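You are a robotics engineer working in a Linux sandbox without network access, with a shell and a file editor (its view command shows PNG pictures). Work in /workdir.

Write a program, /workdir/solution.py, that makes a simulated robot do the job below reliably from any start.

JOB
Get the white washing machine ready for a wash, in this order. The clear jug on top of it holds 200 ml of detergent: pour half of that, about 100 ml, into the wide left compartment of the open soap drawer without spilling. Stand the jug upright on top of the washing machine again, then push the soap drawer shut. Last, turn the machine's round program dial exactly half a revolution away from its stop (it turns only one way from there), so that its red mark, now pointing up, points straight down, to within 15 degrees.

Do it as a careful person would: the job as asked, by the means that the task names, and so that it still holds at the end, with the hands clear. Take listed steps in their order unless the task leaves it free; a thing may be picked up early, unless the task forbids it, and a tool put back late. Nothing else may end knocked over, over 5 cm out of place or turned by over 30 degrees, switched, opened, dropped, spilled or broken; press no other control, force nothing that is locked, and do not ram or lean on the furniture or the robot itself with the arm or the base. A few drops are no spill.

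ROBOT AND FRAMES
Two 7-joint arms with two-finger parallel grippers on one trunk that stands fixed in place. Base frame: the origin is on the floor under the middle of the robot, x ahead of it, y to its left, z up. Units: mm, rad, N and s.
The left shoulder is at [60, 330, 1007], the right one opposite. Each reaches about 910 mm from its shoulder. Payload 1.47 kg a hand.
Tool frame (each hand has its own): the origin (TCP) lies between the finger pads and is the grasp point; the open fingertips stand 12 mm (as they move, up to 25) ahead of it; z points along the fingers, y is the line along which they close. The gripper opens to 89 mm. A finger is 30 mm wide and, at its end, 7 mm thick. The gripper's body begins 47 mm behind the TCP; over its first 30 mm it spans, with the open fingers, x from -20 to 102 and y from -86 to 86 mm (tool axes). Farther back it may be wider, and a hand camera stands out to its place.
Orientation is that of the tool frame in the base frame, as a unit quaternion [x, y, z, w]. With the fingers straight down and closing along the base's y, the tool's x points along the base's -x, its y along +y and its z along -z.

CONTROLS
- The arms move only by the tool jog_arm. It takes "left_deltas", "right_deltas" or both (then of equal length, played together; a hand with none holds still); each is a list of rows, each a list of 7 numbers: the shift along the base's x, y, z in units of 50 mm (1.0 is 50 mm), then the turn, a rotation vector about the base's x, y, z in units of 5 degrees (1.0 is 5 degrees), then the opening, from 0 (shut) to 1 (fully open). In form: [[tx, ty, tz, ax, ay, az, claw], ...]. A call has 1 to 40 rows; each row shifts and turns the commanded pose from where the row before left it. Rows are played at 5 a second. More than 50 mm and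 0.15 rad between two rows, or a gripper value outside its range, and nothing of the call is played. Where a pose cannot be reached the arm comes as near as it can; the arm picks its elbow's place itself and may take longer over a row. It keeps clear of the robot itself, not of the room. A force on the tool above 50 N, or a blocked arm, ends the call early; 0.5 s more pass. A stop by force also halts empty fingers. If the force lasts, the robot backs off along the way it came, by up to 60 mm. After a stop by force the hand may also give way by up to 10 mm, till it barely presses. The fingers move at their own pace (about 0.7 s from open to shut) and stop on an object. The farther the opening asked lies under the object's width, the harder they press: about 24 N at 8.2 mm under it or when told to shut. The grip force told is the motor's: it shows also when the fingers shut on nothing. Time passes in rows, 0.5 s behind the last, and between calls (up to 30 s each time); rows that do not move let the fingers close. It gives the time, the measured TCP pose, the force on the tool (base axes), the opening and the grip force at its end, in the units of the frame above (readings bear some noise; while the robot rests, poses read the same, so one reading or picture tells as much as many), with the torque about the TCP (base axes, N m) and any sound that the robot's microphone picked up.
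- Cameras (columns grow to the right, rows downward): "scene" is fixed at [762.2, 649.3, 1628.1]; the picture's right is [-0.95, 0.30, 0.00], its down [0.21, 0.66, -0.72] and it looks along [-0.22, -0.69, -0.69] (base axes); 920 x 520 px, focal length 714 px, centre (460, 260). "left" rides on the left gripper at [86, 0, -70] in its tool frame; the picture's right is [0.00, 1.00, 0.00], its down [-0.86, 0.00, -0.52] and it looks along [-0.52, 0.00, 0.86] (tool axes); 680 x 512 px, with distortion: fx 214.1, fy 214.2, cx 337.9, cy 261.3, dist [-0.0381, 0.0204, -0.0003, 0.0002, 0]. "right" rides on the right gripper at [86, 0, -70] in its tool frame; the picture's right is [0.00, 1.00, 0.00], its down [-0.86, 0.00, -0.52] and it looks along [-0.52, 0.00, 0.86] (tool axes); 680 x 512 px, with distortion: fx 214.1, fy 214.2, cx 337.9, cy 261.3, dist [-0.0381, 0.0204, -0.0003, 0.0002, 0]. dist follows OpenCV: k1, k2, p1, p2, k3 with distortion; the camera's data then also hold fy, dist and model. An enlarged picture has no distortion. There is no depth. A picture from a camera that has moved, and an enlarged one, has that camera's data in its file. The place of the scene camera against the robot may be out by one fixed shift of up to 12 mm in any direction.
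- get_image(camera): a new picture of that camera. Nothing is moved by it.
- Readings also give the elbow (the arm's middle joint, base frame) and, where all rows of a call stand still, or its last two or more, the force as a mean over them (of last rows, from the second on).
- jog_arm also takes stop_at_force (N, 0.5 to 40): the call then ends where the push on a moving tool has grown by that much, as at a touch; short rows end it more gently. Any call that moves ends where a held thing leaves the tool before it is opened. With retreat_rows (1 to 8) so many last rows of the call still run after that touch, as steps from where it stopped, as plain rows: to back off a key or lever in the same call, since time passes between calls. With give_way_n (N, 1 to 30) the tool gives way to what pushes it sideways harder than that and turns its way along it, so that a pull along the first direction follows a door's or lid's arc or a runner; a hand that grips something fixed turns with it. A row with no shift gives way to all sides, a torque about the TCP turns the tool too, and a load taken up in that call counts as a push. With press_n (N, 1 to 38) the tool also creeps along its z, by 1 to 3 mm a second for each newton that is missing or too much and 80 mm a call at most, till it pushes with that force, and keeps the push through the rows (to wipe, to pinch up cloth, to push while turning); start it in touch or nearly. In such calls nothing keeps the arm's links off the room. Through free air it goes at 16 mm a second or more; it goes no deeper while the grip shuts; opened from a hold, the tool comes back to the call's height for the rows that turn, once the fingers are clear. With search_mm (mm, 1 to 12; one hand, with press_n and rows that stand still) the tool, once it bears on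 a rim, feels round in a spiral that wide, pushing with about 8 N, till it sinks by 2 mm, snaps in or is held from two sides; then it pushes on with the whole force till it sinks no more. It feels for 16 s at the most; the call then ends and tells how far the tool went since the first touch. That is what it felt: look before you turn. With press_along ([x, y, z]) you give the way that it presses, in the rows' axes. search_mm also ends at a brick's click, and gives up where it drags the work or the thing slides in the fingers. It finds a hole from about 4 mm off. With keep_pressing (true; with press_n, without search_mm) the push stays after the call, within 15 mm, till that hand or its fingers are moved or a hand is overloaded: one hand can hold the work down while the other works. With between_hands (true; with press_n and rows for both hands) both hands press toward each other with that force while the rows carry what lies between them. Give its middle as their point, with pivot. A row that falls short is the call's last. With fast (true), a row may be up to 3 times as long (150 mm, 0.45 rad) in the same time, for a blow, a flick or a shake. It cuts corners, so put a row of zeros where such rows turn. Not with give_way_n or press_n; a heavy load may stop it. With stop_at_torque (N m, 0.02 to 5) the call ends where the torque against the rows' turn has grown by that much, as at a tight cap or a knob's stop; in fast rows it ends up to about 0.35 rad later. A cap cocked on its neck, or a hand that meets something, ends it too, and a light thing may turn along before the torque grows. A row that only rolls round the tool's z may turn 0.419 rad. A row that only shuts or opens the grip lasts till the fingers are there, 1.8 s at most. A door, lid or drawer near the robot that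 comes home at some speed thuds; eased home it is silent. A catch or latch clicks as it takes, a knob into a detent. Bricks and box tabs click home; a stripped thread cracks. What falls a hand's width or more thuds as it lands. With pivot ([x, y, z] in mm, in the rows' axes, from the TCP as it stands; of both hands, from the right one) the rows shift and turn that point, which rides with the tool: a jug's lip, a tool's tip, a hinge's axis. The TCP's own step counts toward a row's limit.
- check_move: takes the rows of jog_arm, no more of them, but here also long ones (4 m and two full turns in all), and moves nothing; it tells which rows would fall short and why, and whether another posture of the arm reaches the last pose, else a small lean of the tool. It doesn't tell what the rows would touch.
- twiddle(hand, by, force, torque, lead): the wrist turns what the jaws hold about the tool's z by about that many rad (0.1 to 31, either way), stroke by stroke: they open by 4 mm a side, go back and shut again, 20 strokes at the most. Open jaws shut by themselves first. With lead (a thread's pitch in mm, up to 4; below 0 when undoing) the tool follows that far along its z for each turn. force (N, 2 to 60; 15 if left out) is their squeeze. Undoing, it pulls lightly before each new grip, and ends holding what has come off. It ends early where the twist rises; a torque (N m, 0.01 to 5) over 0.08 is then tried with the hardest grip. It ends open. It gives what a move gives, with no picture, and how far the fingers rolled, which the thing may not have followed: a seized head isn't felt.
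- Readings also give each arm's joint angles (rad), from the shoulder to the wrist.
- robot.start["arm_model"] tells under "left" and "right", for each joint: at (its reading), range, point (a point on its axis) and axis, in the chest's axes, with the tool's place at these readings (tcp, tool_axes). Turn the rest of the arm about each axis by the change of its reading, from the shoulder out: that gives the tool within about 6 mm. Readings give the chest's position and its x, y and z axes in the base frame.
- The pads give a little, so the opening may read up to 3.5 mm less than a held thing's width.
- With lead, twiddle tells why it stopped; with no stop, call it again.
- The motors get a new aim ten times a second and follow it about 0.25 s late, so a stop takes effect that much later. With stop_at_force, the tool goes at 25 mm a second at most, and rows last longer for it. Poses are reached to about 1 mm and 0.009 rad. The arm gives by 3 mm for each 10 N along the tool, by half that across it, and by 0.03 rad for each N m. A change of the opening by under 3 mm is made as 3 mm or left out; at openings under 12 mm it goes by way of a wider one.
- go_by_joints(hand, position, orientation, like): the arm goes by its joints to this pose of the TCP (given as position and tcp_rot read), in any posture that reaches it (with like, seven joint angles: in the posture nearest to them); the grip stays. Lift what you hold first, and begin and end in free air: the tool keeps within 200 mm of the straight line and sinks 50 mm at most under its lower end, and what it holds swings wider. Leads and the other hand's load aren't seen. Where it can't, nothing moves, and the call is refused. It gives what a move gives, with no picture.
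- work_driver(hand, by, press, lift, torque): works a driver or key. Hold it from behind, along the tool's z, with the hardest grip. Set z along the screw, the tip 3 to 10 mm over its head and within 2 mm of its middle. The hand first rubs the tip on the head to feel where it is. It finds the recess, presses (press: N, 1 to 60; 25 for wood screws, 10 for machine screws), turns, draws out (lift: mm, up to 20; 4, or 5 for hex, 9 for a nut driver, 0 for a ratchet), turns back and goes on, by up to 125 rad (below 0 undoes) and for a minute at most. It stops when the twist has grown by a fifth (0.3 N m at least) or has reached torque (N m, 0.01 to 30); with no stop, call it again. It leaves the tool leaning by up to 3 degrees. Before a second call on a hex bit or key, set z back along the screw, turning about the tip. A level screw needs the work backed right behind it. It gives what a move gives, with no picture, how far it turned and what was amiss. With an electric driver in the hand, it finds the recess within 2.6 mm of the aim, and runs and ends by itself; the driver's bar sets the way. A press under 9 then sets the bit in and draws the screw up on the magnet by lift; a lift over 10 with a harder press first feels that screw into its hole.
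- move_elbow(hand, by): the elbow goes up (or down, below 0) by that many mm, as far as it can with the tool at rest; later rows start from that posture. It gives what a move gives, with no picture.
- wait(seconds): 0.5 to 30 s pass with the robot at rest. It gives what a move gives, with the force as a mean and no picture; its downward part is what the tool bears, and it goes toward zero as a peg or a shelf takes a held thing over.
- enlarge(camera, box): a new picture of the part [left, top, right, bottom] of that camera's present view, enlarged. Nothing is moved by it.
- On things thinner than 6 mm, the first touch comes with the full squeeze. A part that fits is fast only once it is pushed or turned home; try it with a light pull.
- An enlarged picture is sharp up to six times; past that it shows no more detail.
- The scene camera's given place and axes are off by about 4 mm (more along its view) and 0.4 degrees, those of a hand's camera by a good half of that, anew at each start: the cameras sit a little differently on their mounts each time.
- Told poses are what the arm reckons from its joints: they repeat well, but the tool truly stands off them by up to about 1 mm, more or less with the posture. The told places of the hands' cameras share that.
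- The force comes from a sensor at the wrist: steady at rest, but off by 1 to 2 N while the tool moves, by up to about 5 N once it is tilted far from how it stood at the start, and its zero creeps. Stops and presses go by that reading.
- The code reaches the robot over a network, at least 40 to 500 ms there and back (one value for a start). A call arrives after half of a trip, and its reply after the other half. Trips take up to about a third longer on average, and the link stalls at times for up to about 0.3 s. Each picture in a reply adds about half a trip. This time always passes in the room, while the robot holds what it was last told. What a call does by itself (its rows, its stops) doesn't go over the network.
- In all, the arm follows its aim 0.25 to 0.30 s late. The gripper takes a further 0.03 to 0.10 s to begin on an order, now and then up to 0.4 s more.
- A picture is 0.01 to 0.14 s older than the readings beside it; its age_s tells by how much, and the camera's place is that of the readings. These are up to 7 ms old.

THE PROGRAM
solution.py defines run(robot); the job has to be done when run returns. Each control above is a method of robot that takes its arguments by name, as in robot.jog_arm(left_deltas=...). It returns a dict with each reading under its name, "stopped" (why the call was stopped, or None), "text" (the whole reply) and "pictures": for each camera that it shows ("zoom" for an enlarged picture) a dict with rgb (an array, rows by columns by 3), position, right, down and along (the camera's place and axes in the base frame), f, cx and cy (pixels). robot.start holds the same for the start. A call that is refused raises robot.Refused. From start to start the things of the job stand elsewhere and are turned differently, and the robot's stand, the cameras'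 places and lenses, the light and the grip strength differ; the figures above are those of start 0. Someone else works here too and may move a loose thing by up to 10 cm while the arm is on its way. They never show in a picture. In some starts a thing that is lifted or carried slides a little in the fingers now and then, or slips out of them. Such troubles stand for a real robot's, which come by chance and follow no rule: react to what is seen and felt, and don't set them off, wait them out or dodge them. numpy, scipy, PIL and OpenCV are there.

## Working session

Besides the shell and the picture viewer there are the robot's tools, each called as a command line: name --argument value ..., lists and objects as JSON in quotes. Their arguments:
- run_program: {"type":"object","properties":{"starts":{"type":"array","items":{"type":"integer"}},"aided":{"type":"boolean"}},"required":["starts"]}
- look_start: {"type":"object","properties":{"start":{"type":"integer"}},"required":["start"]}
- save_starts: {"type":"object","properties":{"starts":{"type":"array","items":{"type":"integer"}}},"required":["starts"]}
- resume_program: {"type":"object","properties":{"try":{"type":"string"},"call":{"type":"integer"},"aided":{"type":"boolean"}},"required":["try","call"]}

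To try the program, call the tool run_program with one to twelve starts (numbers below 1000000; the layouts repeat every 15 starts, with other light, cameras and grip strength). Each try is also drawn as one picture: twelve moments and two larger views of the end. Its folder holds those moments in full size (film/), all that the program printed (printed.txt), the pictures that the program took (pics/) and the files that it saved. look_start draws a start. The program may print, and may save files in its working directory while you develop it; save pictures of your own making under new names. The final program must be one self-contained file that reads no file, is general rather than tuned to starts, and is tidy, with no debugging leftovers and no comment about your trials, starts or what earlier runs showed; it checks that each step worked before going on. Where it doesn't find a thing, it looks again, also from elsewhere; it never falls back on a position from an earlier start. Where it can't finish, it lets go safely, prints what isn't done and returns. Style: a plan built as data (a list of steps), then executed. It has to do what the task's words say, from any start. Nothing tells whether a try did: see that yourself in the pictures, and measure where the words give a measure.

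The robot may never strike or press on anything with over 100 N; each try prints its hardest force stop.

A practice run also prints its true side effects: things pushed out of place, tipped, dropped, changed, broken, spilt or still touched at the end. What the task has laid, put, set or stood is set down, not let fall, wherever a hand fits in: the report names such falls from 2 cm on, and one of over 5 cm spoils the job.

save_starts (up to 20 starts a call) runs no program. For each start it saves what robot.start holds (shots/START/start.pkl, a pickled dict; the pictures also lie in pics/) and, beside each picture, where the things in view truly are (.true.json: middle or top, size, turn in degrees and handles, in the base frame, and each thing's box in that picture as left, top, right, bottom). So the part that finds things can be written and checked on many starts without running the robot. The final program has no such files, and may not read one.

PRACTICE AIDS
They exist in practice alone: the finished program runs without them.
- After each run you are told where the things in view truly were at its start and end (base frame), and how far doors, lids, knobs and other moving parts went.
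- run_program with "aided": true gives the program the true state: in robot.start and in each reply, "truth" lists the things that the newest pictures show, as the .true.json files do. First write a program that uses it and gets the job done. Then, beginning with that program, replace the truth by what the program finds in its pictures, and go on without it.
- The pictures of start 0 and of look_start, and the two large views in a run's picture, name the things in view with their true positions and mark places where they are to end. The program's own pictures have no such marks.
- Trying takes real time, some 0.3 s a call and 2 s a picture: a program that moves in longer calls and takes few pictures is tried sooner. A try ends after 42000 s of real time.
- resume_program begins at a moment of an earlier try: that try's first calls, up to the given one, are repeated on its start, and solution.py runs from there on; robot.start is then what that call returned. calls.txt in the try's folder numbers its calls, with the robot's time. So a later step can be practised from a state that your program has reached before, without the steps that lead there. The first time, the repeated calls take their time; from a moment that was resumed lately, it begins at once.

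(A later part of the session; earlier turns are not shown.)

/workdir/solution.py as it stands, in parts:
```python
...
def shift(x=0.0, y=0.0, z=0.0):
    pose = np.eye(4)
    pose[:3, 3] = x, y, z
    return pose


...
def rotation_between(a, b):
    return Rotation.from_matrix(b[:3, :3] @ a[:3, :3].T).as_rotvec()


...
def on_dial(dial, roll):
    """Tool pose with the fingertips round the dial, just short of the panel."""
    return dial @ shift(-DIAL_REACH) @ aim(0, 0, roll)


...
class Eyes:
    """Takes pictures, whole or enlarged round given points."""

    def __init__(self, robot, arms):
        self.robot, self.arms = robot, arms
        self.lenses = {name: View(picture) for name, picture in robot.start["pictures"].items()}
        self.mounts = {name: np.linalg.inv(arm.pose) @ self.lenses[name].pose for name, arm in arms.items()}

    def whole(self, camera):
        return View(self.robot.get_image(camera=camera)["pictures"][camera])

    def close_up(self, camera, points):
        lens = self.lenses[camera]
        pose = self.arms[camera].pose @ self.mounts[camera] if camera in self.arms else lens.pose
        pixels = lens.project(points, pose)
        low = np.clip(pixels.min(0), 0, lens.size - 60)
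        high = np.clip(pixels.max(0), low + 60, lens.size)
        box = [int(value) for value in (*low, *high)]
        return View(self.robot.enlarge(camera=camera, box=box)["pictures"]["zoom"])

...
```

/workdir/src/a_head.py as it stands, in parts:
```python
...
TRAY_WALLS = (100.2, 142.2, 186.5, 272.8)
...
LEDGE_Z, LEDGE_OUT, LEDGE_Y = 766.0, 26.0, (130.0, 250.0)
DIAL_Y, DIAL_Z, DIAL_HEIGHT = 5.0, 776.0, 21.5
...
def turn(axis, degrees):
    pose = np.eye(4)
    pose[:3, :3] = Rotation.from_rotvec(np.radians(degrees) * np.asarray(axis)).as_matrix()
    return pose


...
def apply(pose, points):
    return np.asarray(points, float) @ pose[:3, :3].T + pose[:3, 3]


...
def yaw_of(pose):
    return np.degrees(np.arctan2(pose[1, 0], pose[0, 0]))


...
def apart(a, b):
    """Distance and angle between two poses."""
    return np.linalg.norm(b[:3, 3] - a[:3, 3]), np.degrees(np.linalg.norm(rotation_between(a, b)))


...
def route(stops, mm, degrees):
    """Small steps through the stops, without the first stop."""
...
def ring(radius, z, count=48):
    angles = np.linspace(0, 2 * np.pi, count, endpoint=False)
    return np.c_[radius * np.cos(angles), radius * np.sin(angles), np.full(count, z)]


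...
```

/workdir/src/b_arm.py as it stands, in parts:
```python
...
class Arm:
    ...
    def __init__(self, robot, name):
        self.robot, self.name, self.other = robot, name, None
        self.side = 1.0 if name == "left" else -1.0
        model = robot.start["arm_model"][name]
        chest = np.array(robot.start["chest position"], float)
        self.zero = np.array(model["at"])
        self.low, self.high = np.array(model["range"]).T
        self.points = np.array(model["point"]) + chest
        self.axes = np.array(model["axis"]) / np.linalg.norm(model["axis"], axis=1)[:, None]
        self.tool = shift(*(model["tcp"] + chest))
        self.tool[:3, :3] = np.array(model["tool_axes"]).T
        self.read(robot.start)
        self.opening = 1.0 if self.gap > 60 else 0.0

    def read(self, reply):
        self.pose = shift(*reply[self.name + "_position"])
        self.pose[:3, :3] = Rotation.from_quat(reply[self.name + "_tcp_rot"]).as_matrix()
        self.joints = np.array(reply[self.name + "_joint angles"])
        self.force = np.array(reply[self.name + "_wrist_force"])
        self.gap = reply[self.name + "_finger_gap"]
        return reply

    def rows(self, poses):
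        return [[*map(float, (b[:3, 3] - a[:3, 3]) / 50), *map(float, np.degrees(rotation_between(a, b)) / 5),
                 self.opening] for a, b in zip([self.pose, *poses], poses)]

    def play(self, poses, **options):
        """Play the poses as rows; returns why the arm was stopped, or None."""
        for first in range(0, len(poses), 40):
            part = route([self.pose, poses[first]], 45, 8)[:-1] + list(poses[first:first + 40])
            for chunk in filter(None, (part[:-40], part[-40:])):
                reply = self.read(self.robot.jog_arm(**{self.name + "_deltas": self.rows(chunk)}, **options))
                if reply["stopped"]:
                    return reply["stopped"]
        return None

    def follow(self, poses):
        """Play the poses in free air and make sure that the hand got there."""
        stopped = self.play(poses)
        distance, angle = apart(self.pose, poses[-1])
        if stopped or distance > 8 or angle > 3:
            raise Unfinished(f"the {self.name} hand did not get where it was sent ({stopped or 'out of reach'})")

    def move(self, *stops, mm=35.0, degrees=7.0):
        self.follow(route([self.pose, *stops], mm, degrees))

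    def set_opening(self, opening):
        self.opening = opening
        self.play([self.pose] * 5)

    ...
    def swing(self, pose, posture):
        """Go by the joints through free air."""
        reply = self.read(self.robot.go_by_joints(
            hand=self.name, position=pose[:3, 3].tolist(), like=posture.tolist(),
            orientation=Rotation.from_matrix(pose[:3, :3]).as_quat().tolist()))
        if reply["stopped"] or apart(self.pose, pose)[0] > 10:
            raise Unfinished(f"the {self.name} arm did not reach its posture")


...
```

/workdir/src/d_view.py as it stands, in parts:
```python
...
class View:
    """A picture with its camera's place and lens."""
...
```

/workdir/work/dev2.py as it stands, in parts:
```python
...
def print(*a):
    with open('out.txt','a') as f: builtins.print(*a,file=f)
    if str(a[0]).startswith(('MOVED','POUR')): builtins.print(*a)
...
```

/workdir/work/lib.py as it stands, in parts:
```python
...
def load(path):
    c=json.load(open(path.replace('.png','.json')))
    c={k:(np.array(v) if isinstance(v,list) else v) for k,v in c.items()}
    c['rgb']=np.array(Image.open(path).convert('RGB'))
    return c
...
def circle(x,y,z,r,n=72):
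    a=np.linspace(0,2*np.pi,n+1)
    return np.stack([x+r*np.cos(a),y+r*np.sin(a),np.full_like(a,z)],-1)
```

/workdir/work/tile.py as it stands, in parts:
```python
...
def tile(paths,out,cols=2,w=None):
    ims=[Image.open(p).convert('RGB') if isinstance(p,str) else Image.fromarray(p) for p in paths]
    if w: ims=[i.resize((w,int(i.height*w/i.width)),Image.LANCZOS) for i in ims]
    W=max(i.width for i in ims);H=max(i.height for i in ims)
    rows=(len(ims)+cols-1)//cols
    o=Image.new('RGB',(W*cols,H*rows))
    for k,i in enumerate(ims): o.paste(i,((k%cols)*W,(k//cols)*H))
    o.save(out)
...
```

resume_program --try "013_start9" --call 109 --aided true

```text
start 9: the program ran to its end; ended at 249 s after 1 calls; force stops 0; side effects: none; picture: runs/014_start9/film.png
truly, at the start (base frame, mm): water jug middle [777.0, 64.0, 925.0], turned 108.0 degrees; washing machine soap drawer middle [537.0, 85.0, 770.0], slid to 160.0 (shut 0.0, open 200.0); washing machine top top [895.0, -100.0, 850.0], turned -90.0 degrees; washing machine program dial middle [606.0, -95.0, 776.0], turned to 0.0 degrees (shut 0.0, open 315.0); washing machine power button middle [614.0, -250.0, 760.0], slid to -0.0 (shut 0.0, open 2.0)
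truly, at the end (base frame, mm): water jug middle [783.0, 69.0, 925.0], turned 87.0 degrees; washing machine soap drawer middle [697.0, 85.0, 770.0], slid to -0.0 (shut 0.0, open 200.0); washing machine top top [895.0, -100.0, 850.0], turned -90.0 degrees; washing machine program dial middle [606.0, -95.0, 776.0], turned to 90.3 degrees (shut 0.0, open 315.0); washing machine power button middle [614.0, -250.0, 760.0], slid to -0.0 (shut 0.0, open 2.0); washing machine start button middle [614.0, -355.0, 760.0], slid to -0.0 (shut 0.0, open 2.0); sponge middle [850.0, -150.0, 866.0]; washing machine door middle [613.0, -102.0, 442.0], turned to 0.0 degrees (shut 0.0, open 130.0); small spray bottle middle [950.0, 50.0, 962.0], turned -90.0 degrees
truly, parts that move: washing machine soap drawer slides from 0 (shut) to 200 (open) mm: 160 at the start, -0 to 160 on the way, -0 at the end; washing machine program dial turns from 0 (shut) to 315 (open) degrees: 0 at the start, 0 to 90.3 on the way, 90.3 at the end; washing machine power button slides from 0 (shut) to 2 (open) mm: -0 at the start, -0 to -0 on the way, -0 at the end; small spray bottle trigger turns from 0 (shut) to 20 (open) degrees: -0 at the start, -0 to -0 on the way, -0 at the end; towel warmer button slides from 0 (shut) to 3 (open) mm: -0 at the start, -0 to -0 on the way, -0 at the end; towel warmer lid turns from 0 (shut) to 95 (open) degrees: -0 at the start, -0 to -0 on the way, -0 at the end; bath counter top right drawer slides from 0 (shut) to 376 (open) mm: 0 at the start, 0 to 0 on the way, 0 at the end; washing machine door turns from 0 (shut) to 130 (open) degrees: 0 at the start, 0 to 0 on the way, 0 at the end
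['right_joint angles', 'right_elbow', "left joints allow a turn about the tool's z of", 'chest position', 'chest axes', 'truth', 'pictures', 'arm_model']
[-0.4  2.1  1.1] [0.11 0.   0.34] [2.9, 0.8, -5.1] [0.679, 1.012, 0.318, 1.752, -2.323, 1.501, 1.096]
[ 2.5 -6.9 -0.6] [-0.24 -0.81 -0.57] [2.9, 0.9, -5.3] [0.471, 1.124, 0.564, 1.74, -2.527, 1.63, 2.545]  88.8
right_grip_force: 0.0
right_joint angles: [-1.107, -0.878, 0.068, 2.124, 0.056, 1.894, 0.524]
right_elbow: [-23.1, -156.8, 1234.9]
left joints allow a turn about the tool's z of: [5.934, -0.873]
chest position: [0.3, -0.0, 1006.9]
chest axes: [[1.0, 0.0, 0.0], [0.0, 1.0, 0.0], [0.0, 0.0, 1.0]]
```

```bash
cd /workdir; cat > work/t_dial.py <<'E'

np.set_printoptions(precision=2,suppress=True,linewidth=200)
def run(robot):
    def P(r):
        T=shift(*r['left_position']);T[:3,:3]=Rotation.from_quat(r['left_tcp_rot']).as_matrix();return T
    dial=shift(616,-95,776)
    def show(tag,r,roll):
        p=P(r);print(tag,r['time_s'],p[:3,3]-on_dial(dial,roll)[:3,3],np.degrees(rotation_between(on_dial(dial,roll),p)),r['left_wrist_force'],r['left_finger_gap']);return p
    show('start',robot.start,90);p=show('wait',robot.wait(seconds=2),90)
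    for roll,deg in((0,7),(90,7),(0,3),(90,3)):
        rows=[[0,0,0,(1 if roll else -1)*90/round(90/deg)/5,0,0,1.0]]*round(90/deg)
        show('roll',robot.jog_arm(left_deltas=rows),roll);show('wait',robot.wait(seconds=1),roll);show('wait',robot.wait(seconds=2),roll)
E
cat src/{a_head,b_arm,c_paths,d_view}.py work/t_dial.py > solution.py
```

```text
(no output)
```

resume_program --try "013_start9" --call 109 --aided true

```text
start 9: the program ran to its end; ended at 287 s after 13 calls; force stops 0; side effects: none; picture: runs/015_start9/film.png
truly, at the start (base frame, mm): water jug middle [777.0, 64.0, 925.0], turned 108.0 degrees; washing machine soap drawer middle [537.0, 85.0, 770.0], slid to 160.0 (shut 0.0, open 200.0); washing machine top top [895.0, -100.0, 850.0], turned -90.0 degrees; washing machine program dial middle [606.0, -95.0, 776.0], turned to 0.0 degrees (shut 0.0, open 315.0); washing machine power button middle [614.0, -250.0, 760.0], slid to -0.0 (shut 0.0, open 2.0)
truly, at the end (base frame, mm): water jug middle [783.0, 69.0, 925.0], turned 87.0 degrees; washing machine soap drawer middle [697.0, 85.0, 770.0], slid to -0.0 (shut 0.0, open 200.0); washing machine top top [895.0, -100.0, 850.0], turned -90.0 degrees; washing machine program dial middle [606.0, -95.0, 776.0], turned to 90.3 degrees (shut 0.0, open 315.0); washing machine power button middle [614.0, -250.0, 760.0], slid to -0.0 (shut 0.0, open 2.0); washing machine start button middle [614.0, -355.0, 760.0], slid to -0.0 (shut 0.0, open 2.0); sponge middle [850.0, -150.0, 866.0]; washing machine door middle [613.0, -102.0, 442.0], turned to 0.0 degrees (shut 0.0, open 130.0); small spray bottle middle [950.0, 50.0, 962.0], turned -90.0 degrees
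truly, parts that move: washing machine soap drawer slides from 0 (shut) to 200 (open) mm: 160 at the start, -0 to 160 on the way, -0 at the end; washing machine program dial turns from 0 (shut) to 315 (open) degrees: 0 at the start, 0 to 90.3 on the way, 90.3 at the end; washing machine power button slides from 0 (shut) to 2 (open) mm: -0 at the start, -0 to -0 on the way, -0 at the end; washing machine start button slides from 0 (shut) to 2 (open) mm: -0 at the start, -0 to -0 on the way, -0 at the end; washing machine door turns from 0 (shut) to 130 (open) degrees: 0 at the start, 0 to 0 on the way, 0 at the end
start 245.7 [-0.4  2.1  1.1] [0.11 0.   0.34] [2.9, 0.8, -5.1] 75.5
wait 248.4 [-0.4  2.1  1.1] [0.11 0.   0.34] [3.0, 0.8, -5.2] 75.5
roll 251.9 [ 1.9 -4.4  0.4] [-0.16 -0.49 -0.65] [3.0, 0.7, -5.0] 88.4
wait 253.7 [ 2.  -4.3  0.4] [ 0.   -0.49 -0.65] [2.8, 0.6, -5.2] 88.4
wait 256.5 [ 1.9 -4.3  0.4] [ 0.   -0.49 -0.65] [2.9, 0.7, -5.1] 88.4
roll 259.9 [ 2.  -4.   0.9] [ 0.    0.69 -0.69] [3.1, 0.9, -5.2] 88.4
wait 261.7 [ 2.  -4.1  0.7] [ 0.    0.69 -0.69] [3.0, 0.8, -5.1] 88.4
wait 264.5 [ 2.  -4.1  0.7] [ 0.    0.69 -0.69] [2.9, 0.8, -5.0] 88.4
roll 271.4 [ 2.5 -4.7  1.1] [-0.24 -0.49 -0.41] [2.9, 0.8, -5.0] 88.4
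wait 273.1 [ 2.5 -4.6  1.1] [-0.08 -0.49 -0.41] [2.9, 0.9, -5.1] 88.4
wait 275.9 [ 2.6 -4.6  1.1] [-0.08 -0.49 -0.41] [2.9, 0.8, -5.1] 88.4
roll 282.8 [ 2.  -4.6  0.3] [ 0.17  0.63 -0.74] [2.9, 0.7, -5.2] 88.4
wait 284.6 [ 2.  -4.5  0.4] [ 0.11  0.57 -0.69] [2.9, 0.7, -5.2] 88.4
wait 287.4 [ 2.  -4.5  0.4] [ 0.11  0.57 -0.69] [2.8, 0.7, -5.1] 88.4
```

```bash
cd /workdir; python3 - <<'E'
s=open('src/b_arm.py').read()
s=s.replace('''        self.read(robot.start)
        self.opening = 1.0 if self.gap > 60 else 0.0
''','''        self.read(robot.start)
        self.goal, self.opening = self.pose, 1.0
''')
s=s.replace("for a, b in zip([self.pose, *poses], poses)]","for a, b in zip([self.goal, *poses], poses)]")
s=s.replace("part = route([self.pose, poses[first]], 45, 8)","part = route([self.goal, poses[first]], 45, 8)")
s=s.replace('''                if reply["stopped"]:
                    return reply["stopped"]
''','''                self.goal = self.pose if reply["stopped"] else chunk[-1]
                if reply["stopped"]:
                    return reply["stopped"]
''')
s=s.replace('''        distance, angle = apart(self.pose, poses[-1])
''','''        self.goal = self.pose
        distance, angle = apart(self.pose, poses[-1])
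''')
s=s.replace("self.follow(route([self.pose, *stops], mm, degrees))","self.follow(route([self.goal, *stops], mm, degrees))")
s=s.replace("self.play([self.pose] * 5)","self.play([self.goal] * 5)")
s=s.replace('''        if reply["stopped"] or apart(self.pose, pose)[0] > 10:''','''        self.goal = self.pose
        if reply["stopped"] or apart(self.pose, pose)[0] > 10:''')
open('src/b_arm.py','w').write(s)
E
cat > work/data.py <<'E'
import pickle,glob,os,sys,time
from PIL import Image
for n in ('a_head','b_arm','c_paths','d_view','e_find'):
    f=f'/workdir/src/{n}.py'
    if os.path.exists(f): exec(compile(open(f).read(),f,'exec'))
np.set_printoptions(precision=2,suppress=True,linewidth=200)
RUNS={int(p.split('start')[1]):p for p in sorted(glob.glob('/workdir/runs/01[23]_start*'))}
LAY={0:(840,9,-177,616,-150),1:(752,30,133,616,-100),2:(768,32,113,566,-100),3:(684,-65,4,616,-100),4:(608,-46,42,516,-150),5:(666,-124,148,566,-150),6:(781,108,-170,616,-50),7:(655,13,139,566,-100),8:(781,45,-86,566,-100),9:(785,41,108,616,-100),10:(810,-72,82,616,-150),11:(731,30,85,566,-50),12:(754,71,-72,566,-100),13:(664,67,-23,566,-100),14:(688,85,129,516,-50)}
def shots(s,tag=None,cam=None):
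    out=[]
    for e in pickle.load(open((RUNS[s] if isinstance(s,int) else s)+'/log.pkl','rb')):
        if (tag is None or e['tag']==tag or (not isinstance(tag,str) and e['tag'] in tag)) and (cam is None or e['cam']==cam):
            p=dict(e['pic']);p['rgb']=cv2.imdecode(p['rgb'],1);v=View(p);v.e=e;v.tag=e['tag'];v.cam=e['cam']
            v.truth={t['name']:t for t in e['truth'] or []};out.append(v)
    return out
def tool(v,name=None):
    r=v.e['read'];n=name or v.cam;T=shift(*r[n+'_position']);T[:3,:3]=Rotation.from_quat(r[n+'_tcp_rot']).as_matrix();return T
def machine_of(s): return shift(*LAY[s%15][3:])
def true_jug(t,off=23.5): return shift(*t['centre'])@turn(Z,t['yaw'])@turn(Y,-t['tilt'])@shift(-off,0,-75)
def sheet(ims,cols,w,path='/tmp/t.png'):
    ims=[cv2.resize(i,(w,int(i.shape[0]*w/i.shape[1])),interpolation=cv2.INTER_AREA) for i in ims]
    ims=[np.dstack([i]*3) if i.ndim==2 else i for i in ims]
    h=max(i.shape[0] for i in ims);rows=-(-len(ims)//cols);S=np.zeros((rows*h,cols*w,3),np.uint8)
    for k,i in enumerate(ims): S[k//cols*h:k//cols*h+i.shape[0],k%cols*w:k%cols*w+w]=i
    Image.fromarray(S).save(path)
def dots(im,uv,col=(255,0,0),r=1):
    for p in np.asarray(uv).reshape(-1,2):
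        if np.all(np.abs(p)<5000): cv2.circle(im,tuple(np.round(p*16).astype(int).tolist()),int(r*16),col,-1,cv2.LINE_AA,4)
    return im
E
python3 - <<'E'
exec(open('/workdir/work/data.py').read())
ims=[]
for s in (3,4,10):
    V=shots(s,('survey','survey_jug'));ims+=[v.rgb for v in V]
sheet(ims,4,420)
print(V[0].e['pic'].keys(),V[1].focal,V[1].centre)
E
```

```text
dict_keys(['position', 'right', 'down', 'along', 'f', 'cx', 'cy', 'fy', 'dist', 'model', 'age_s', 'rgb']) [1184.2 1184.2] [534.8 118.5]
```

View /tmp/t.png

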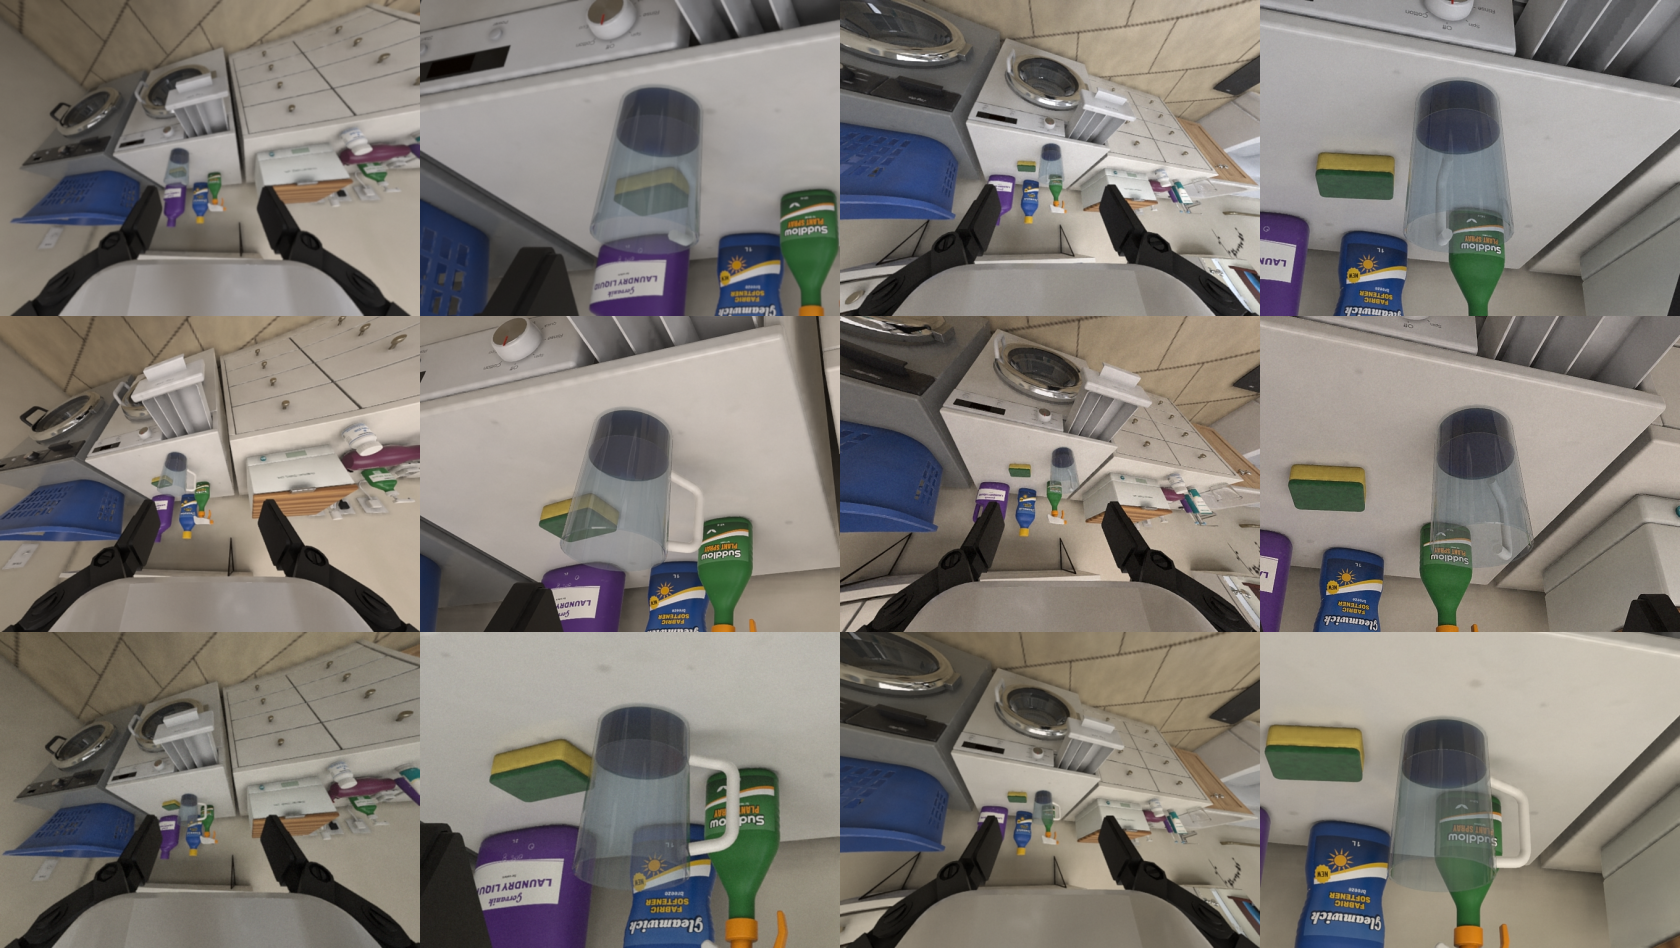

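```bash
cd /workdir; python3 - <<'E'
exec(open('/workdir/work/data.py').read())
ims=[]
for s,tags in ((4,('survey_drawer','filled','shutd','dial_look')),(10,('survey_drawer','dial_rest','dial_after'))):
    V=shots(s,tags);ims+=[v.rgb for v in V]
sheet(ims[:9],3,560)
E
```

```text
(no output)
```

View /tmp/t.png

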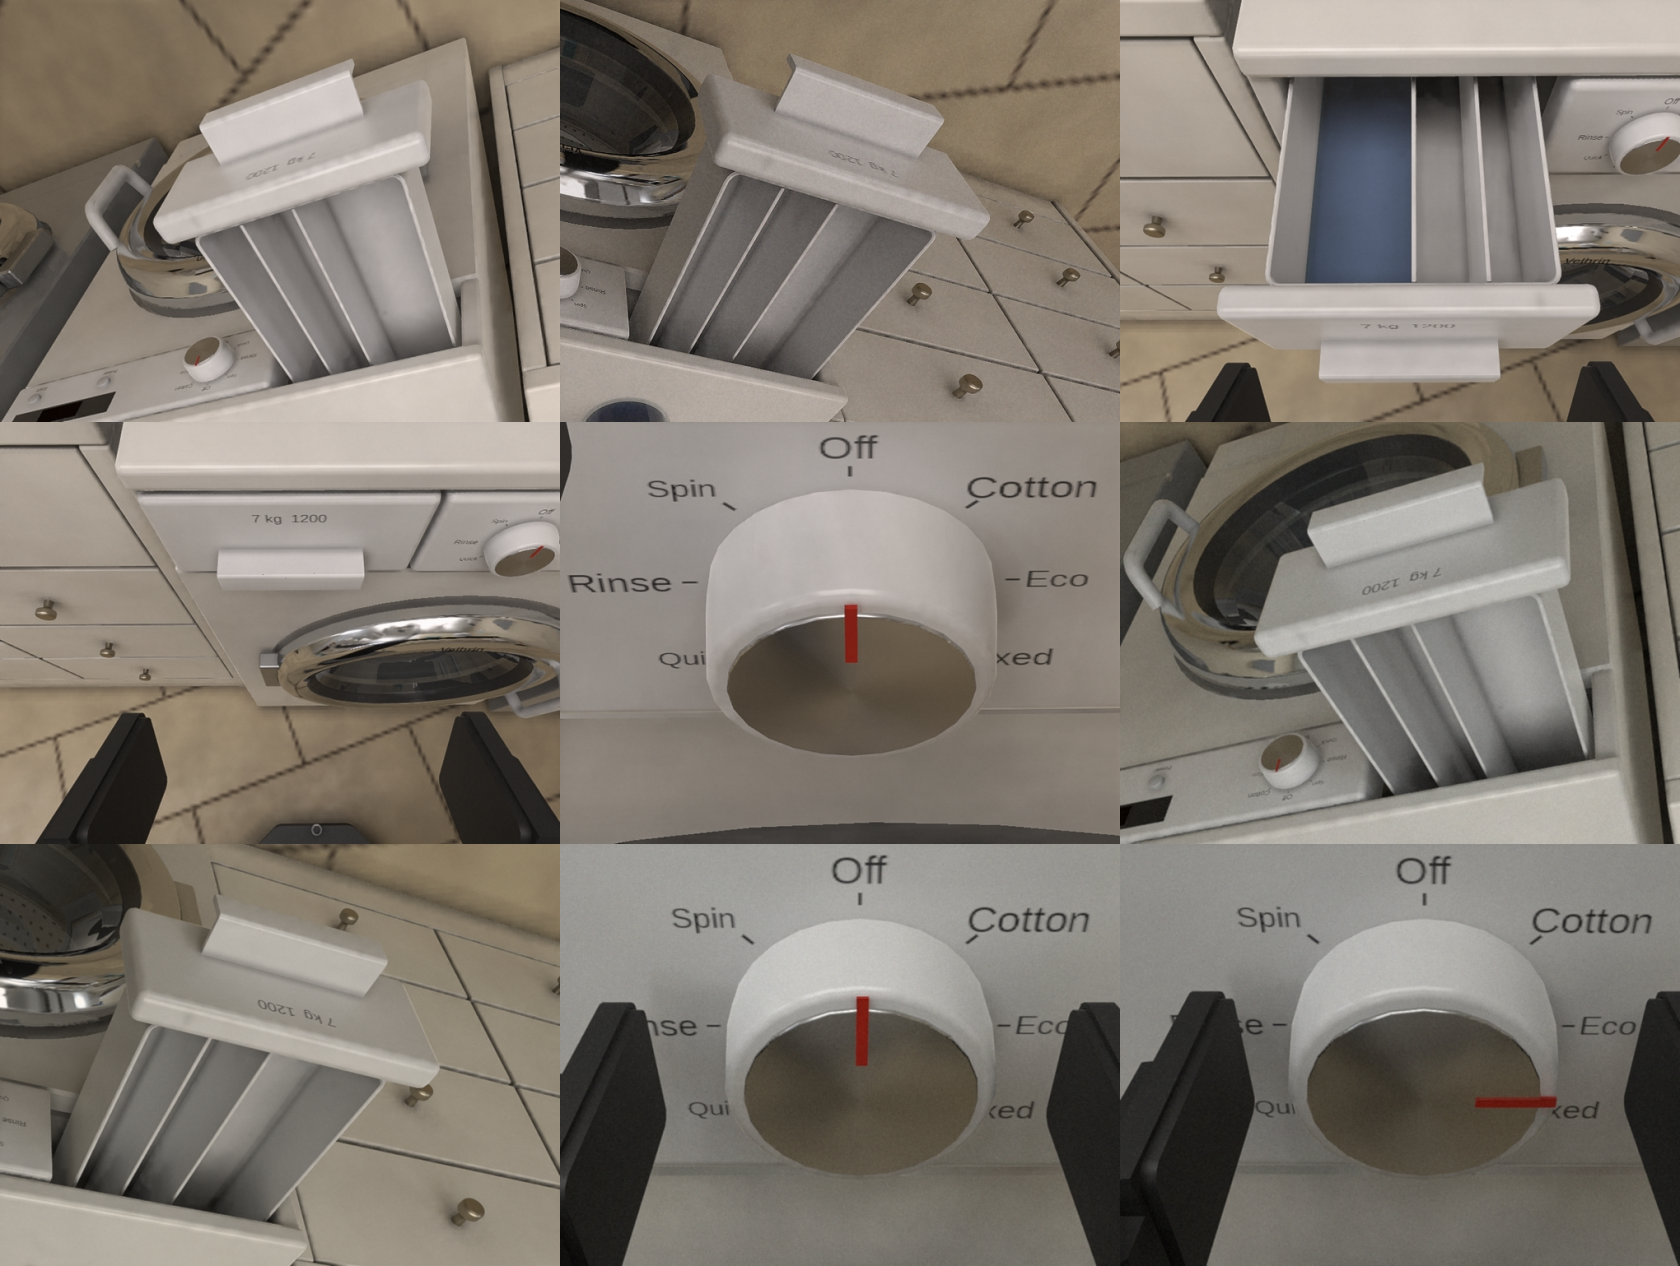

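```bash
cd /workdir; cat > src/d_view.py <<'E'


# ----------------------------------------------------------------------------------- cameras

class View:
    """A picture with its camera's place and lens, and the measures that are read from it."""

    def __init__(self, picture):
        self.rgb = np.asarray(picture["rgb"])
        self.pose = shift(*picture["position"])
        self.pose[:3, :3] = np.array([picture["right"], picture["down"], picture["along"]]).T
        self.focal = np.array([picture["f"], picture.get("fy") or picture["f"]], float)
        self.centre = np.array([picture["cx"], picture["cy"]], float)
        self.bend = picture["dist"][:2] if picture.get("dist") is not None else (0.0, 0.0)
        self.size = np.array(self.rgb.shape[1::-1])
        self.shades = np.log(self.rgb.astype(np.float32) + 12)
        self.fields = {}

    def project(self, points, pose=None):
        pose = self.pose if pose is None else pose
        local = (np.asarray(points, float) - pose[:3, 3]) @ pose[:3, :3]
        flat = local[..., :2] / np.maximum(local[..., 2:], 1.0)
        r2 = np.minimum((flat ** 2).sum(-1, keepdims=True), 4.0)
        return self.centre + self.focal * flat * (1 + self.bend[0] * r2 + self.bend[1] * r2 ** 2)

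    def pixels_per_mm(self, point):
        return self.focal[0] / max((point - self.pose[:3, 3]) @ self.pose[:3, 2], 30.0)

    def sample(self, image, pixels):
        """The image's values at these pixels; 0 outside it."""
        flat = np.clip(pixels, -9, 9999).astype(np.float32).reshape(-1, 2)
        padded = np.resize(flat, (-(-len(flat) // 1024), 1024, 2))
        values = cv2.remap(image, padded, None, cv2.INTER_LINEAR)
        return values.reshape(-1, *image.shape[2:])[:len(flat)].reshape(*pixels.shape[:-1], *image.shape[2:])

    def edge_field(self, spread):
        """Each pixel's edge direction as a doubled angle, near full length wherever an edge stands out."""
        spread = round(max(spread, 0.7), 1)
        if spread not in self.fields:
            tint = self.shades - self.shades.mean(2, keepdims=True)
            layers = cv2.GaussianBlur(np.dstack([self.shades.mean(2), 1.2 * tint]), (0, 0), 1.2)
            dx, dy = (cv2.Sobel(layers, cv2.CV_32F, *order) for order in ((1, 0), (0, 1)))
            power = (dx * dx + dy * dy).sum(2)
            field = np.dstack([(dx * dx - dy * dy).sum(2), 2 * (dx * dy).sum(2)])
            field /= (power + 10 * np.percentile(power, 30) + 1e-4)[..., None]
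            self.fields[spread] = cv2.GaussianBlur(field, (0, 0), spread)
        return self.fields[spread]

    def edge_match(self, edges, spread):
        """How well each edge piece (two points) lies on an edge of the picture, from -1 to 1."""
        ends = self.project(edges)
        u, v = np.moveaxis(ends[..., 1, :] - ends[..., 0, :], -1, 0)
        field = self.sample(self.edge_field(spread), ends.mean(-2))
        return (field[..., 0] * (v * v - u * u) - field[..., 1] * 2 * u * v) / (u * u + v * v + 1e-9)


class Eyes:
    """Takes pictures, whole or enlarged round given points."""

    def __init__(self, robot, arms):
        self.robot, self.arms = robot, arms
        self.lenses = {name: View(picture) for name, picture in robot.start["pictures"].items()}
        self.mounts = {name: np.linalg.inv(arm.pose) @ self.lenses[name].pose for name, arm in arms.items()}

    def whole(self, camera):
        return View(self.robot.get_image(camera=camera)["pictures"][camera])

    def close_up(self, camera, points):
        lens = self.lenses[camera]
        pose = self.arms[camera].pose @ self.mounts[camera] if camera in self.arms else lens.pose
        pixels = lens.project(points, pose)
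        low = np.clip(pixels.min(0), 0, lens.size - 60)
        high = np.clip(pixels.max(0), low + 60, lens.size)
        box = [int(value) for value in (*low, *high)]
        return View(self.robot.enlarge(camera=camera, box=box)["pictures"]["zoom"])
E
cat > work/cal_drawer.py <<'E'
exec(open('/workdir/work/data.py').read())
V=[(s,v) for s in RUNS for v in shots(s,('survey_drawer','filled'))]
def scan(name,mk,A,B,top=8):
    a,b=np.meshgrid(A,B,indexing='ij');E=mk(a.ravel()[:,None],b.ravel()[:,None])
    S=np.mean([v.edge_match(apply(machine_of(s),E),1.0).mean(-1) for s,v in V],0).reshape(a.shape)
    pk=(S==ndimage.maximum_filter(S,7));i=np.argwhere(pk);i=i[np.argsort(-S[pk])][:top]
    print(name,[(float(A[p]),float(B[q]),round(float(S[p,q]),2)) for p,q in i])
def line(axis,ts,order):
    def mk(a,b):
        t=np.array(ts,float)[None]+0*a;c=[None]*3;c[axis]=t;c[order[0]]=a+0*t;c[order[1]]=b+0*t
        P=np.stack(c,-1);d=np.eye(3)[axis];return np.stack([P-d,P+d],-2)
    return mk
r=lambda a,b:np.arange(a,b,1.)
scan('along y panel (x,z)',line(1,[95,105,115,265,275,285],(0,2)),r(-200,-120),r(700,830))
scan('along y ledge (x,z)',line(1,r(140,245)[::12],(0,2)),r(-200,-150),r(720,790))
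scan('along y top (x,z)',line(1,r(110,270)[::15],(0,2)),r(-30,30),r(790,870))
scan('along y top right (x,z)',line(1,r(-40,70)[::15],(0,2)),r(-30,30),r(700,870))
scan('along x walls (y,z)',line(0,r(-105,-10)[::12],(1,2)),r(80,300),r(730,830),10)
scan('along x ledge (y,z)',line(0,r(-182,-162)[::4],(1,2)),r(110,270),r(735,790),6)
scan('along z panel (x,y)',line(2,r(740,810)[::10],(0,1)),r(-175,-130),r(70,310),6)
scan('along x top (y,z)',line(0,r(15,60)[::8],(1,2)),r(280,330),r(800,870),5)
E
python3 work/cal_drawer.py
```

```text
along y panel (x,z) [(-141.0, 820.0, 0.56), (-156.0, 816.0, 0.48), (-157.0, 820.0, 0.48), (-161.0, 735.0, 0.33), (-121.0, 761.0, 0.32), (-128.0, 788.0, 0.29), (-122.0, 700.0, 0.24), (-171.0, 758.0, 0.21)]
along y ledge (x,z) [(-161.0, 766.0, 0.64), (-164.0, 777.0, 0.63), (-186.0, 765.0, 0.6), (-184.0, 738.0, 0.54), (-184.0, 747.0, 0.5), (-173.0, 737.0, 0.32), (-151.0, 720.0, 0.25), (-200.0, 720.0, 0.21)]
along y top (x,z) [(-3.0, 852.0, 0.68), (-1.0, 835.0, 0.68), (23.0, 868.0, 0.01), (23.0, 851.0, 0.0), (7.0, 865.0, 0.0), (2.0, 790.0, -0.01), (-22.0, 815.0, -0.02), (-15.0, 806.0, -0.02)]
along y top right (x,z) [(9.0, 822.0, 0.54), (21.0, 810.0, 0.53), (-3.0, 835.0, 0.51), (-14.0, 747.0, 0.48), (-30.0, 769.0, 0.44), (10.0, 838.0, 0.37), (25.0, 824.0, 0.33), (-25.0, 700.0, 0.33)]
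along x walls (y,z) [(143.0, 815.0, 0.75), (187.0, 814.0, 0.74), (102.0, 815.0, 0.72), (273.0, 816.0, 0.67), (190.0, 744.0, 0.64), (117.0, 786.0, 0.6), (151.0, 800.0, 0.58), (268.0, 753.0, 0.56), (88.0, 778.0, 0.56), (131.0, 766.0, 0.56)]
along x ledge (y,z) [(251.0, 765.0, 0.47), (131.0, 766.0, 0.43), (269.0, 746.0, 0.06), (254.0, 782.0, 0.06), (110.0, 789.0, -0.0), (267.0, 763.0, -0.07)]
along z panel (x,y) [(-153.0, 301.0, 0.42), (-159.0, 87.0, 0.41), (-150.0, 309.0, 0.32), (-143.0, 301.0, 0.25), (-172.0, 301.0, 0.24), (-151.0, 77.0, 0.22)]
along x top (y,z) [(302.0, 843.0, 0.52), (313.0, 825.0, 0.37), (313.0, 835.0, 0.35), (329.0, 822.0, 0.3), (329.0, 813.0, 0.29)]
```

```bash
cd /workdir; cat > work/col.py <<'E'
exec(open('/workdir/work/data.py').read())
for s in sorted(RUNS):
    M=machine_of(s);out=[]
    for v in shots(s,('survey_top',)):
        x,y,yaw=LAY[s][:3];J=shift(x,y,850)
        G=apply(M,[(a,b,850) for a in range(20,300,20) for b in range(-200,280,20)])
        ref=np.median(v.sample(v.shades,v.project(G)),0)
        def rel(P): 
            d=np.median(v.sample(v.shades,v.project(P)),0)-ref;return np.array([d.mean(),d[2]-d[0],d[1]-(d[0]+d[2])/2])
        out+=[np.exp(ref).round()-12,rel(apply(J,ring(15,20))),rel(apply(J,ring(15,80)))]
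        if v.cam=='left': o2=[rel(apply(M@shift(474,10,850),ring(10,15))),rel(apply(M@shift(440,-160,850),ring(10,10))),rel(apply(M@shift(234,-50,850),ring(10,28)))]
    print(s,*out,'|',*o2)
E
python3 work/col.py
```

```text
1 [179. 179. 176.] [-0.78  0.12 -0.07] [-0.18  0.15  0.01] [148. 144. 134.] [-0.89  0.25 -0.07] [-0.2   0.14  0.02] | [-0.63  0.21 -0.03] [-0.77  0.3  -0.46] [-0.74  0.08  0.21]
2 [184. 181. 176.] [-0.78  0.2  -0.04] [-0.27  0.15  0.01] [183. 177. 175.] [-0.92  0.21 -0.05] [-0.28  0.13  0.01] | [-0.59  0.21 -0.02] [-0.79  0.3  -0.47] [-0.76  0.08  0.21]
3 [167. 164. 161.] [-0.78  0.17 -0.04] [-0.34 -0.03  0.06] [175. 173. 172.] [-0.87  0.22 -0.07] [-0.19  0.16  0.02] | [-1.09  0.61 -0.08] [-0.53  0.2  -0.16] [-0.45  0.13  0.06]
4 [179. 170. 163.] [-0.82  0.18 -0.05] [-0.19  0.12  0.01] [169. 159. 152.] [-0.93  0.21 -0.08] [-0.24  0.14  0.02] | [-1.08  0.56 -0.09] [-0.77  0.3  -0.46] [-0.56  0.1   0.06]
5 [188. 191. 188.] [-0.38  0.05 -0.02] [-0.35 -0.12  0.08] [204. 211. 214.] [-0.87  0.21 -0.04] [-0.2   0.14  0.02] | [-1.11  0.58 -0.07] [-0.57  0.22 -0.18] [-0.47  0.12  0.06]
6 [190. 188. 186.] [-0.82  0.21 -0.03] [-0.56  0.12  0.04] [158. 152. 148.] [-0.83  0.15 -0.05] [-0.22  0.13  0.02] | [-1.11  0.57 -0.08] [-0.81  0.3  -0.46] [-0.74  0.08  0.22]
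7 [174. 168. 164.] [-0.81  0.16 -0.07] [-0.17  0.15  0.01] [187. 180. 175.] [-0.86  0.18 -0.05] [-0.17  0.15  0.02] | [-1.07  0.54 -0.1 ] [-0.77  0.31 -0.46] [-0.73  0.09  0.22]
8 [175. 172. 167.] [-0.85  0.21 -0.03] [-0.51  0.1   0.09] [174. 167. 160.] [-0.88  0.14 -0.04] [-0.28  0.14  0.02] | [-0.66  0.15 -0.01] [-0.8   0.29 -0.48] [-0.77  0.08  0.23]
9 [202. 195. 184.] [-0.82  0.22 -0.03] [-0.28  0.13  0.01] [158. 149. 138.] [-0.81  0.16 -0.05] [-0.24  0.14  0.02] | [-0.64  0.21 -0.04] [-0.81  0.31 -0.47] [-0.75  0.08  0.21]
10 [183. 180. 172.] [-0.77  0.15 -0.03] [-0.25  0.15  0.01] [190. 183. 170.] [-0.97  0.18 -0.05] [-0.65  0.11  0.05] | [-0.59  0.14 -0.01] [-0.81  0.3  -0.46] [-0.76  0.08  0.21]
11 [155. 158. 153.] [-0.78  0.16 -0.03] [-0.2   0.15  0.02] [167. 169. 166.] [-0.85  0.17 -0.04] [-0.32  0.14  0.01] | [-0.67  0.23 -0.03] [-0.8   0.3  -0.46] [-0.8   0.09  0.22]
12 [178. 178. 176.] [-0.88  0.23 -0.03] [-0.6   0.11  0.06] [150. 147. 145.] [-0.89  0.16 -0.05] [-0.25  0.15  0.02] | [-0.02 -0.01  0.01] [-0.77  0.3  -0.46] [-0.75  0.07  0.23]
13 [185. 176. 164.] [-0.88  0.25 -0.05] [-0.23  0.14  0.  ] [173. 159. 147.] [-0.84  0.16 -0.06] [-0.18  0.14  0.01] | [-1.11  0.55 -0.1 ] [-0.78  0.3  -0.47] [-0.74  0.09  0.22]
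14 [155. 150. 142.] [-0.8   0.2  -0.04] [-0.25  0.14  0.02] [163. 152. 139.] [-0.83  0.16 -0.04] [-0.21  0.14  0.02] | [-0.65  0.25 -0.04] [-0.81  0.31 -0.48] [-0.78  0.08  0.24]
```

```bash
cd /workdir; cat > src/e_find.py <<'E'


# ----------------------------------------------------------------------------------- finding

def grid(*axes):
    return np.stack(np.meshgrid(*axes, indexing="ij"), -1).reshape(-1, len(axes)).astype(float)


def placements(x, y, z, yaw):
    """A batch of upright poses."""
    poses = np.tile(np.eye(4), (len(x), 1, 1))
    poses[:, :3, :3] = Rotation.from_rotvec(np.radians(yaw)[:, None] * Z).as_matrix()
    poses[:, 0, 3], poses[:, 1, 3], poses[:, 2, 3] = x, y, z
    return poses


def carry(poses, points):
    """The points (one set, or a set for each pose) as each of a batch of poses places them."""
    flat = points.reshape(len(points), -1, 3) @ poses[:, :3, :3].transpose(0, 2, 1) + poses[:, None, :3, 3]
    return flat.reshape(len(poses), *points.shape[1:])


def chain(points):
    """Edge pieces between the successive points of a line."""
    return np.stack([points[..., :-1, :], points[..., 1:, :]], -2)


def line(a, b, count):
    return chain(np.linspace(a, b, count + 1))


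def rate(score, candidates):
    return np.concatenate([score(part) for part in np.array_split(candidates, len(candidates) // 2000 + 1)])


def climb(score, start, spread, rounds=9, count=240):
    """Seek the best score near a start by drawing ever closer clouds of candidates."""
    random, mean, cover = np.random.default_rng(0), np.array(start, float), np.diag(np.square(spread, dtype=float))
    for _ in range(rounds):
        candidates = np.vstack([mean, random.multivariate_normal(mean, cover, count)])
        best = candidates[np.argsort(-score(candidates))[:count // 8]]
        cover = 0.75 * (best - mean).T @ (best - mean) / len(best) + 0.15 * cover
        mean = best.mean(0)
    return mean, score(mean[None])[0]


def match(views, edges, blur):
    """Mean match of batches of edges in the views, forgiving misses by about blur mm."""
    middle = edges[0].mean((0, 1))
    return np.mean([view.edge_match(edges, blur * view.pixels_per_mm(middle)).mean(1) for view in views], 0)


PANEL_EDGES = np.concatenate([
    line((3, 92, 818), (3, 288, 818), 8), line((0, 133, LEDGE_Z), (0, 247, LEDGE_Z), 8),
    line((-LEDGE_OUT, 133, 765), (-LEDGE_OUT, 247, 765), 8),
    *(line((-LEDGE_OUT + 3, y, LEDGE_Z), (-3, y, LEDGE_Z), 5) for y in LEDGE_Y)])
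TRAY_EDGES = np.concatenate([
    line((19, 92, 820), (19, 288, 820), 10),
    *(line((45, y + 0.5, 814), (135, y + 0.5, 814), 9) for y in TRAY_WALLS)])
DIAL_EDGES = chain(ring(21, 0, 32)[[*range(32), 0]][:, ::-1] + (-DIAL_HEIGHT, DIAL_Y, DIAL_Z))
BODY_EDGES = np.concatenate([line((-1, -120, 834), (-1, 280, 834), 20), DIAL_EDGES[::2]])


def drawer_score(views, blur):
    edges = np.concatenate([PANEL_EDGES, TRAY_EDGES])[None]
    return lambda at: match(views, carry(placements(at[:, 0], at[:, 1], 0, at[:, 2]), edges), blur)


def spot_drawer(views):
    """Rough (x, y, yaw) of the open drawer's face, sought all over the space before the robot."""
    candidates = grid(np.arange(250, 700, 6), np.arange(-420, 200, 6), np.arange(-15, 16, 5))
    scores = rate(drawer_score(views, 3.0), candidates)
    return max((climb(drawer_score(views, 2.0), candidates[index], (4, 4, 2), 5, 80)
                for index in np.argsort(-scores)[:12]), key=lambda found: found[1])[0]


def fit_machine(views, rough):
    """The machine's pose and the drawer's slide from close-ups of the drawer, and how well they match."""
    at = climb(drawer_score(views, 2.5), rough, (6, 6, 1.5))[0]
    at, quality = climb(drawer_score(views, 0.8), at, (2, 2, 0.5))
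    face, slides = shift(*at[:2]) @ turn(Z, at[2]), np.arange(100.0, 205)
    scores = match(views, apply(face, BODY_EDGES + slides[:, None, None, None] * X), 0.8)
    slide = slides[scores.argmax()]
    return face @ shift(slide), slide, min(quality, scores.max())
E
cat > work/t_machine.py <<'E'
exec(open('/workdir/work/data.py').read())
for s in sorted(RUNS):
    t=time.time();W=shots(s,'survey');C=shots(s,'survey_drawer');t=time.time()
    r=spot_drawer(W);t1=time.time()-t;M,sl,q=fit_machine(C,r);T=machine_of(s)
    print(s,'rough',r-(T[0,3]-160,T[1,3],0),drawer_score(W,2.0)(r[None]),'fine',M[:2,3]-T[:2,3],round(yaw_of(M),2),sl,round(q,2),round(t1,1),round(time.time()-t,1),'wrong',round(fit_machine(C,r+(0,44,0))[2],2),round(fit_machine(C,r+(40,0,0))[2],2))
E
python3 work/t_machine.py
```

```text
1 rough [-4.88  1.69 -0.94] [0.79] fine [0.37 1.96] -0.22 161.0 0.51 2.9 3.3 wrong 0.38 0.47
2 rough [-3.3   3.68 -0.96] [0.74] fine [3.31 3.98] -0.19 162.0 0.5 2.8 3.3 wrong 0.35 0.48
3 rough [-3.25  1.1  -0.94] [0.77] fine [2.39 0.33] -0.61 162.0 0.48 2.9 3.4 wrong 0.42 0.47
4 rough [-3.91  1.67 -0.34] [0.74] fine [1.33 3.49] 0.34 161.0 0.59 2.9 3.3 wrong 0.43 0.59
5 rough [-4.01 -2.32 -0.93] [0.76] fine [ 2.1  -0.87] 0.12 161.0 0.53 2.9 3.3 wrong 0.46 0.49
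6 rough [-5.32 -0.11 -0.7 ] [0.8] fine [0.66 0.93] 0.04 162.0 0.57 2.8 3.3 wrong 0.47 0.48
7 rough [-5.42 -1.63 -0.58] [0.7] fine [-2.88 -1.99] -0.67 161.0 0.39 3.0 3.4 wrong 0.36 0.38
8 rough [-7.41  2.5  -1.31] [0.77] fine [-0.9   2.92] -0.18 161.0 0.6 2.9 3.3 wrong 0.46 0.48
9 rough [-5.9  -3.68 -1.  ] [0.75] fine [ 0.14 -3.65] -0.33 162.0 0.54 3.0 3.5 wrong 0.43 0.44
10 rough [-2.91  2.02 -0.37] [0.71] fine [-0.57  2.18] -0.76 160.0 0.43 3.0 3.4 wrong 0.34 0.38
11 rough [-0.9   0.82 -0.48] [0.74] fine [ 4.02 -0.45] -0.41 163.0 0.55 2.9 3.3 wrong 0.42 0.47
12 rough [-6.57  1.19 -1.17] [0.68] fine [-0.84  0.39] -0.53 164.0 0.42 2.8 3.1 wrong 0.31 0.44
13 rough [-4.14  1.3  -0.89] [0.79] fine [1.55 1.93] -0.23 161.0 0.57 2.8 3.1 wrong 0.42 0.51
14 rough [-3.11 -2.85 -0.18] [0.67] fine [ 0.98 -3.45] -0.39 163.0 0.46 2.8 3.1 wrong 0.35 0.46
```

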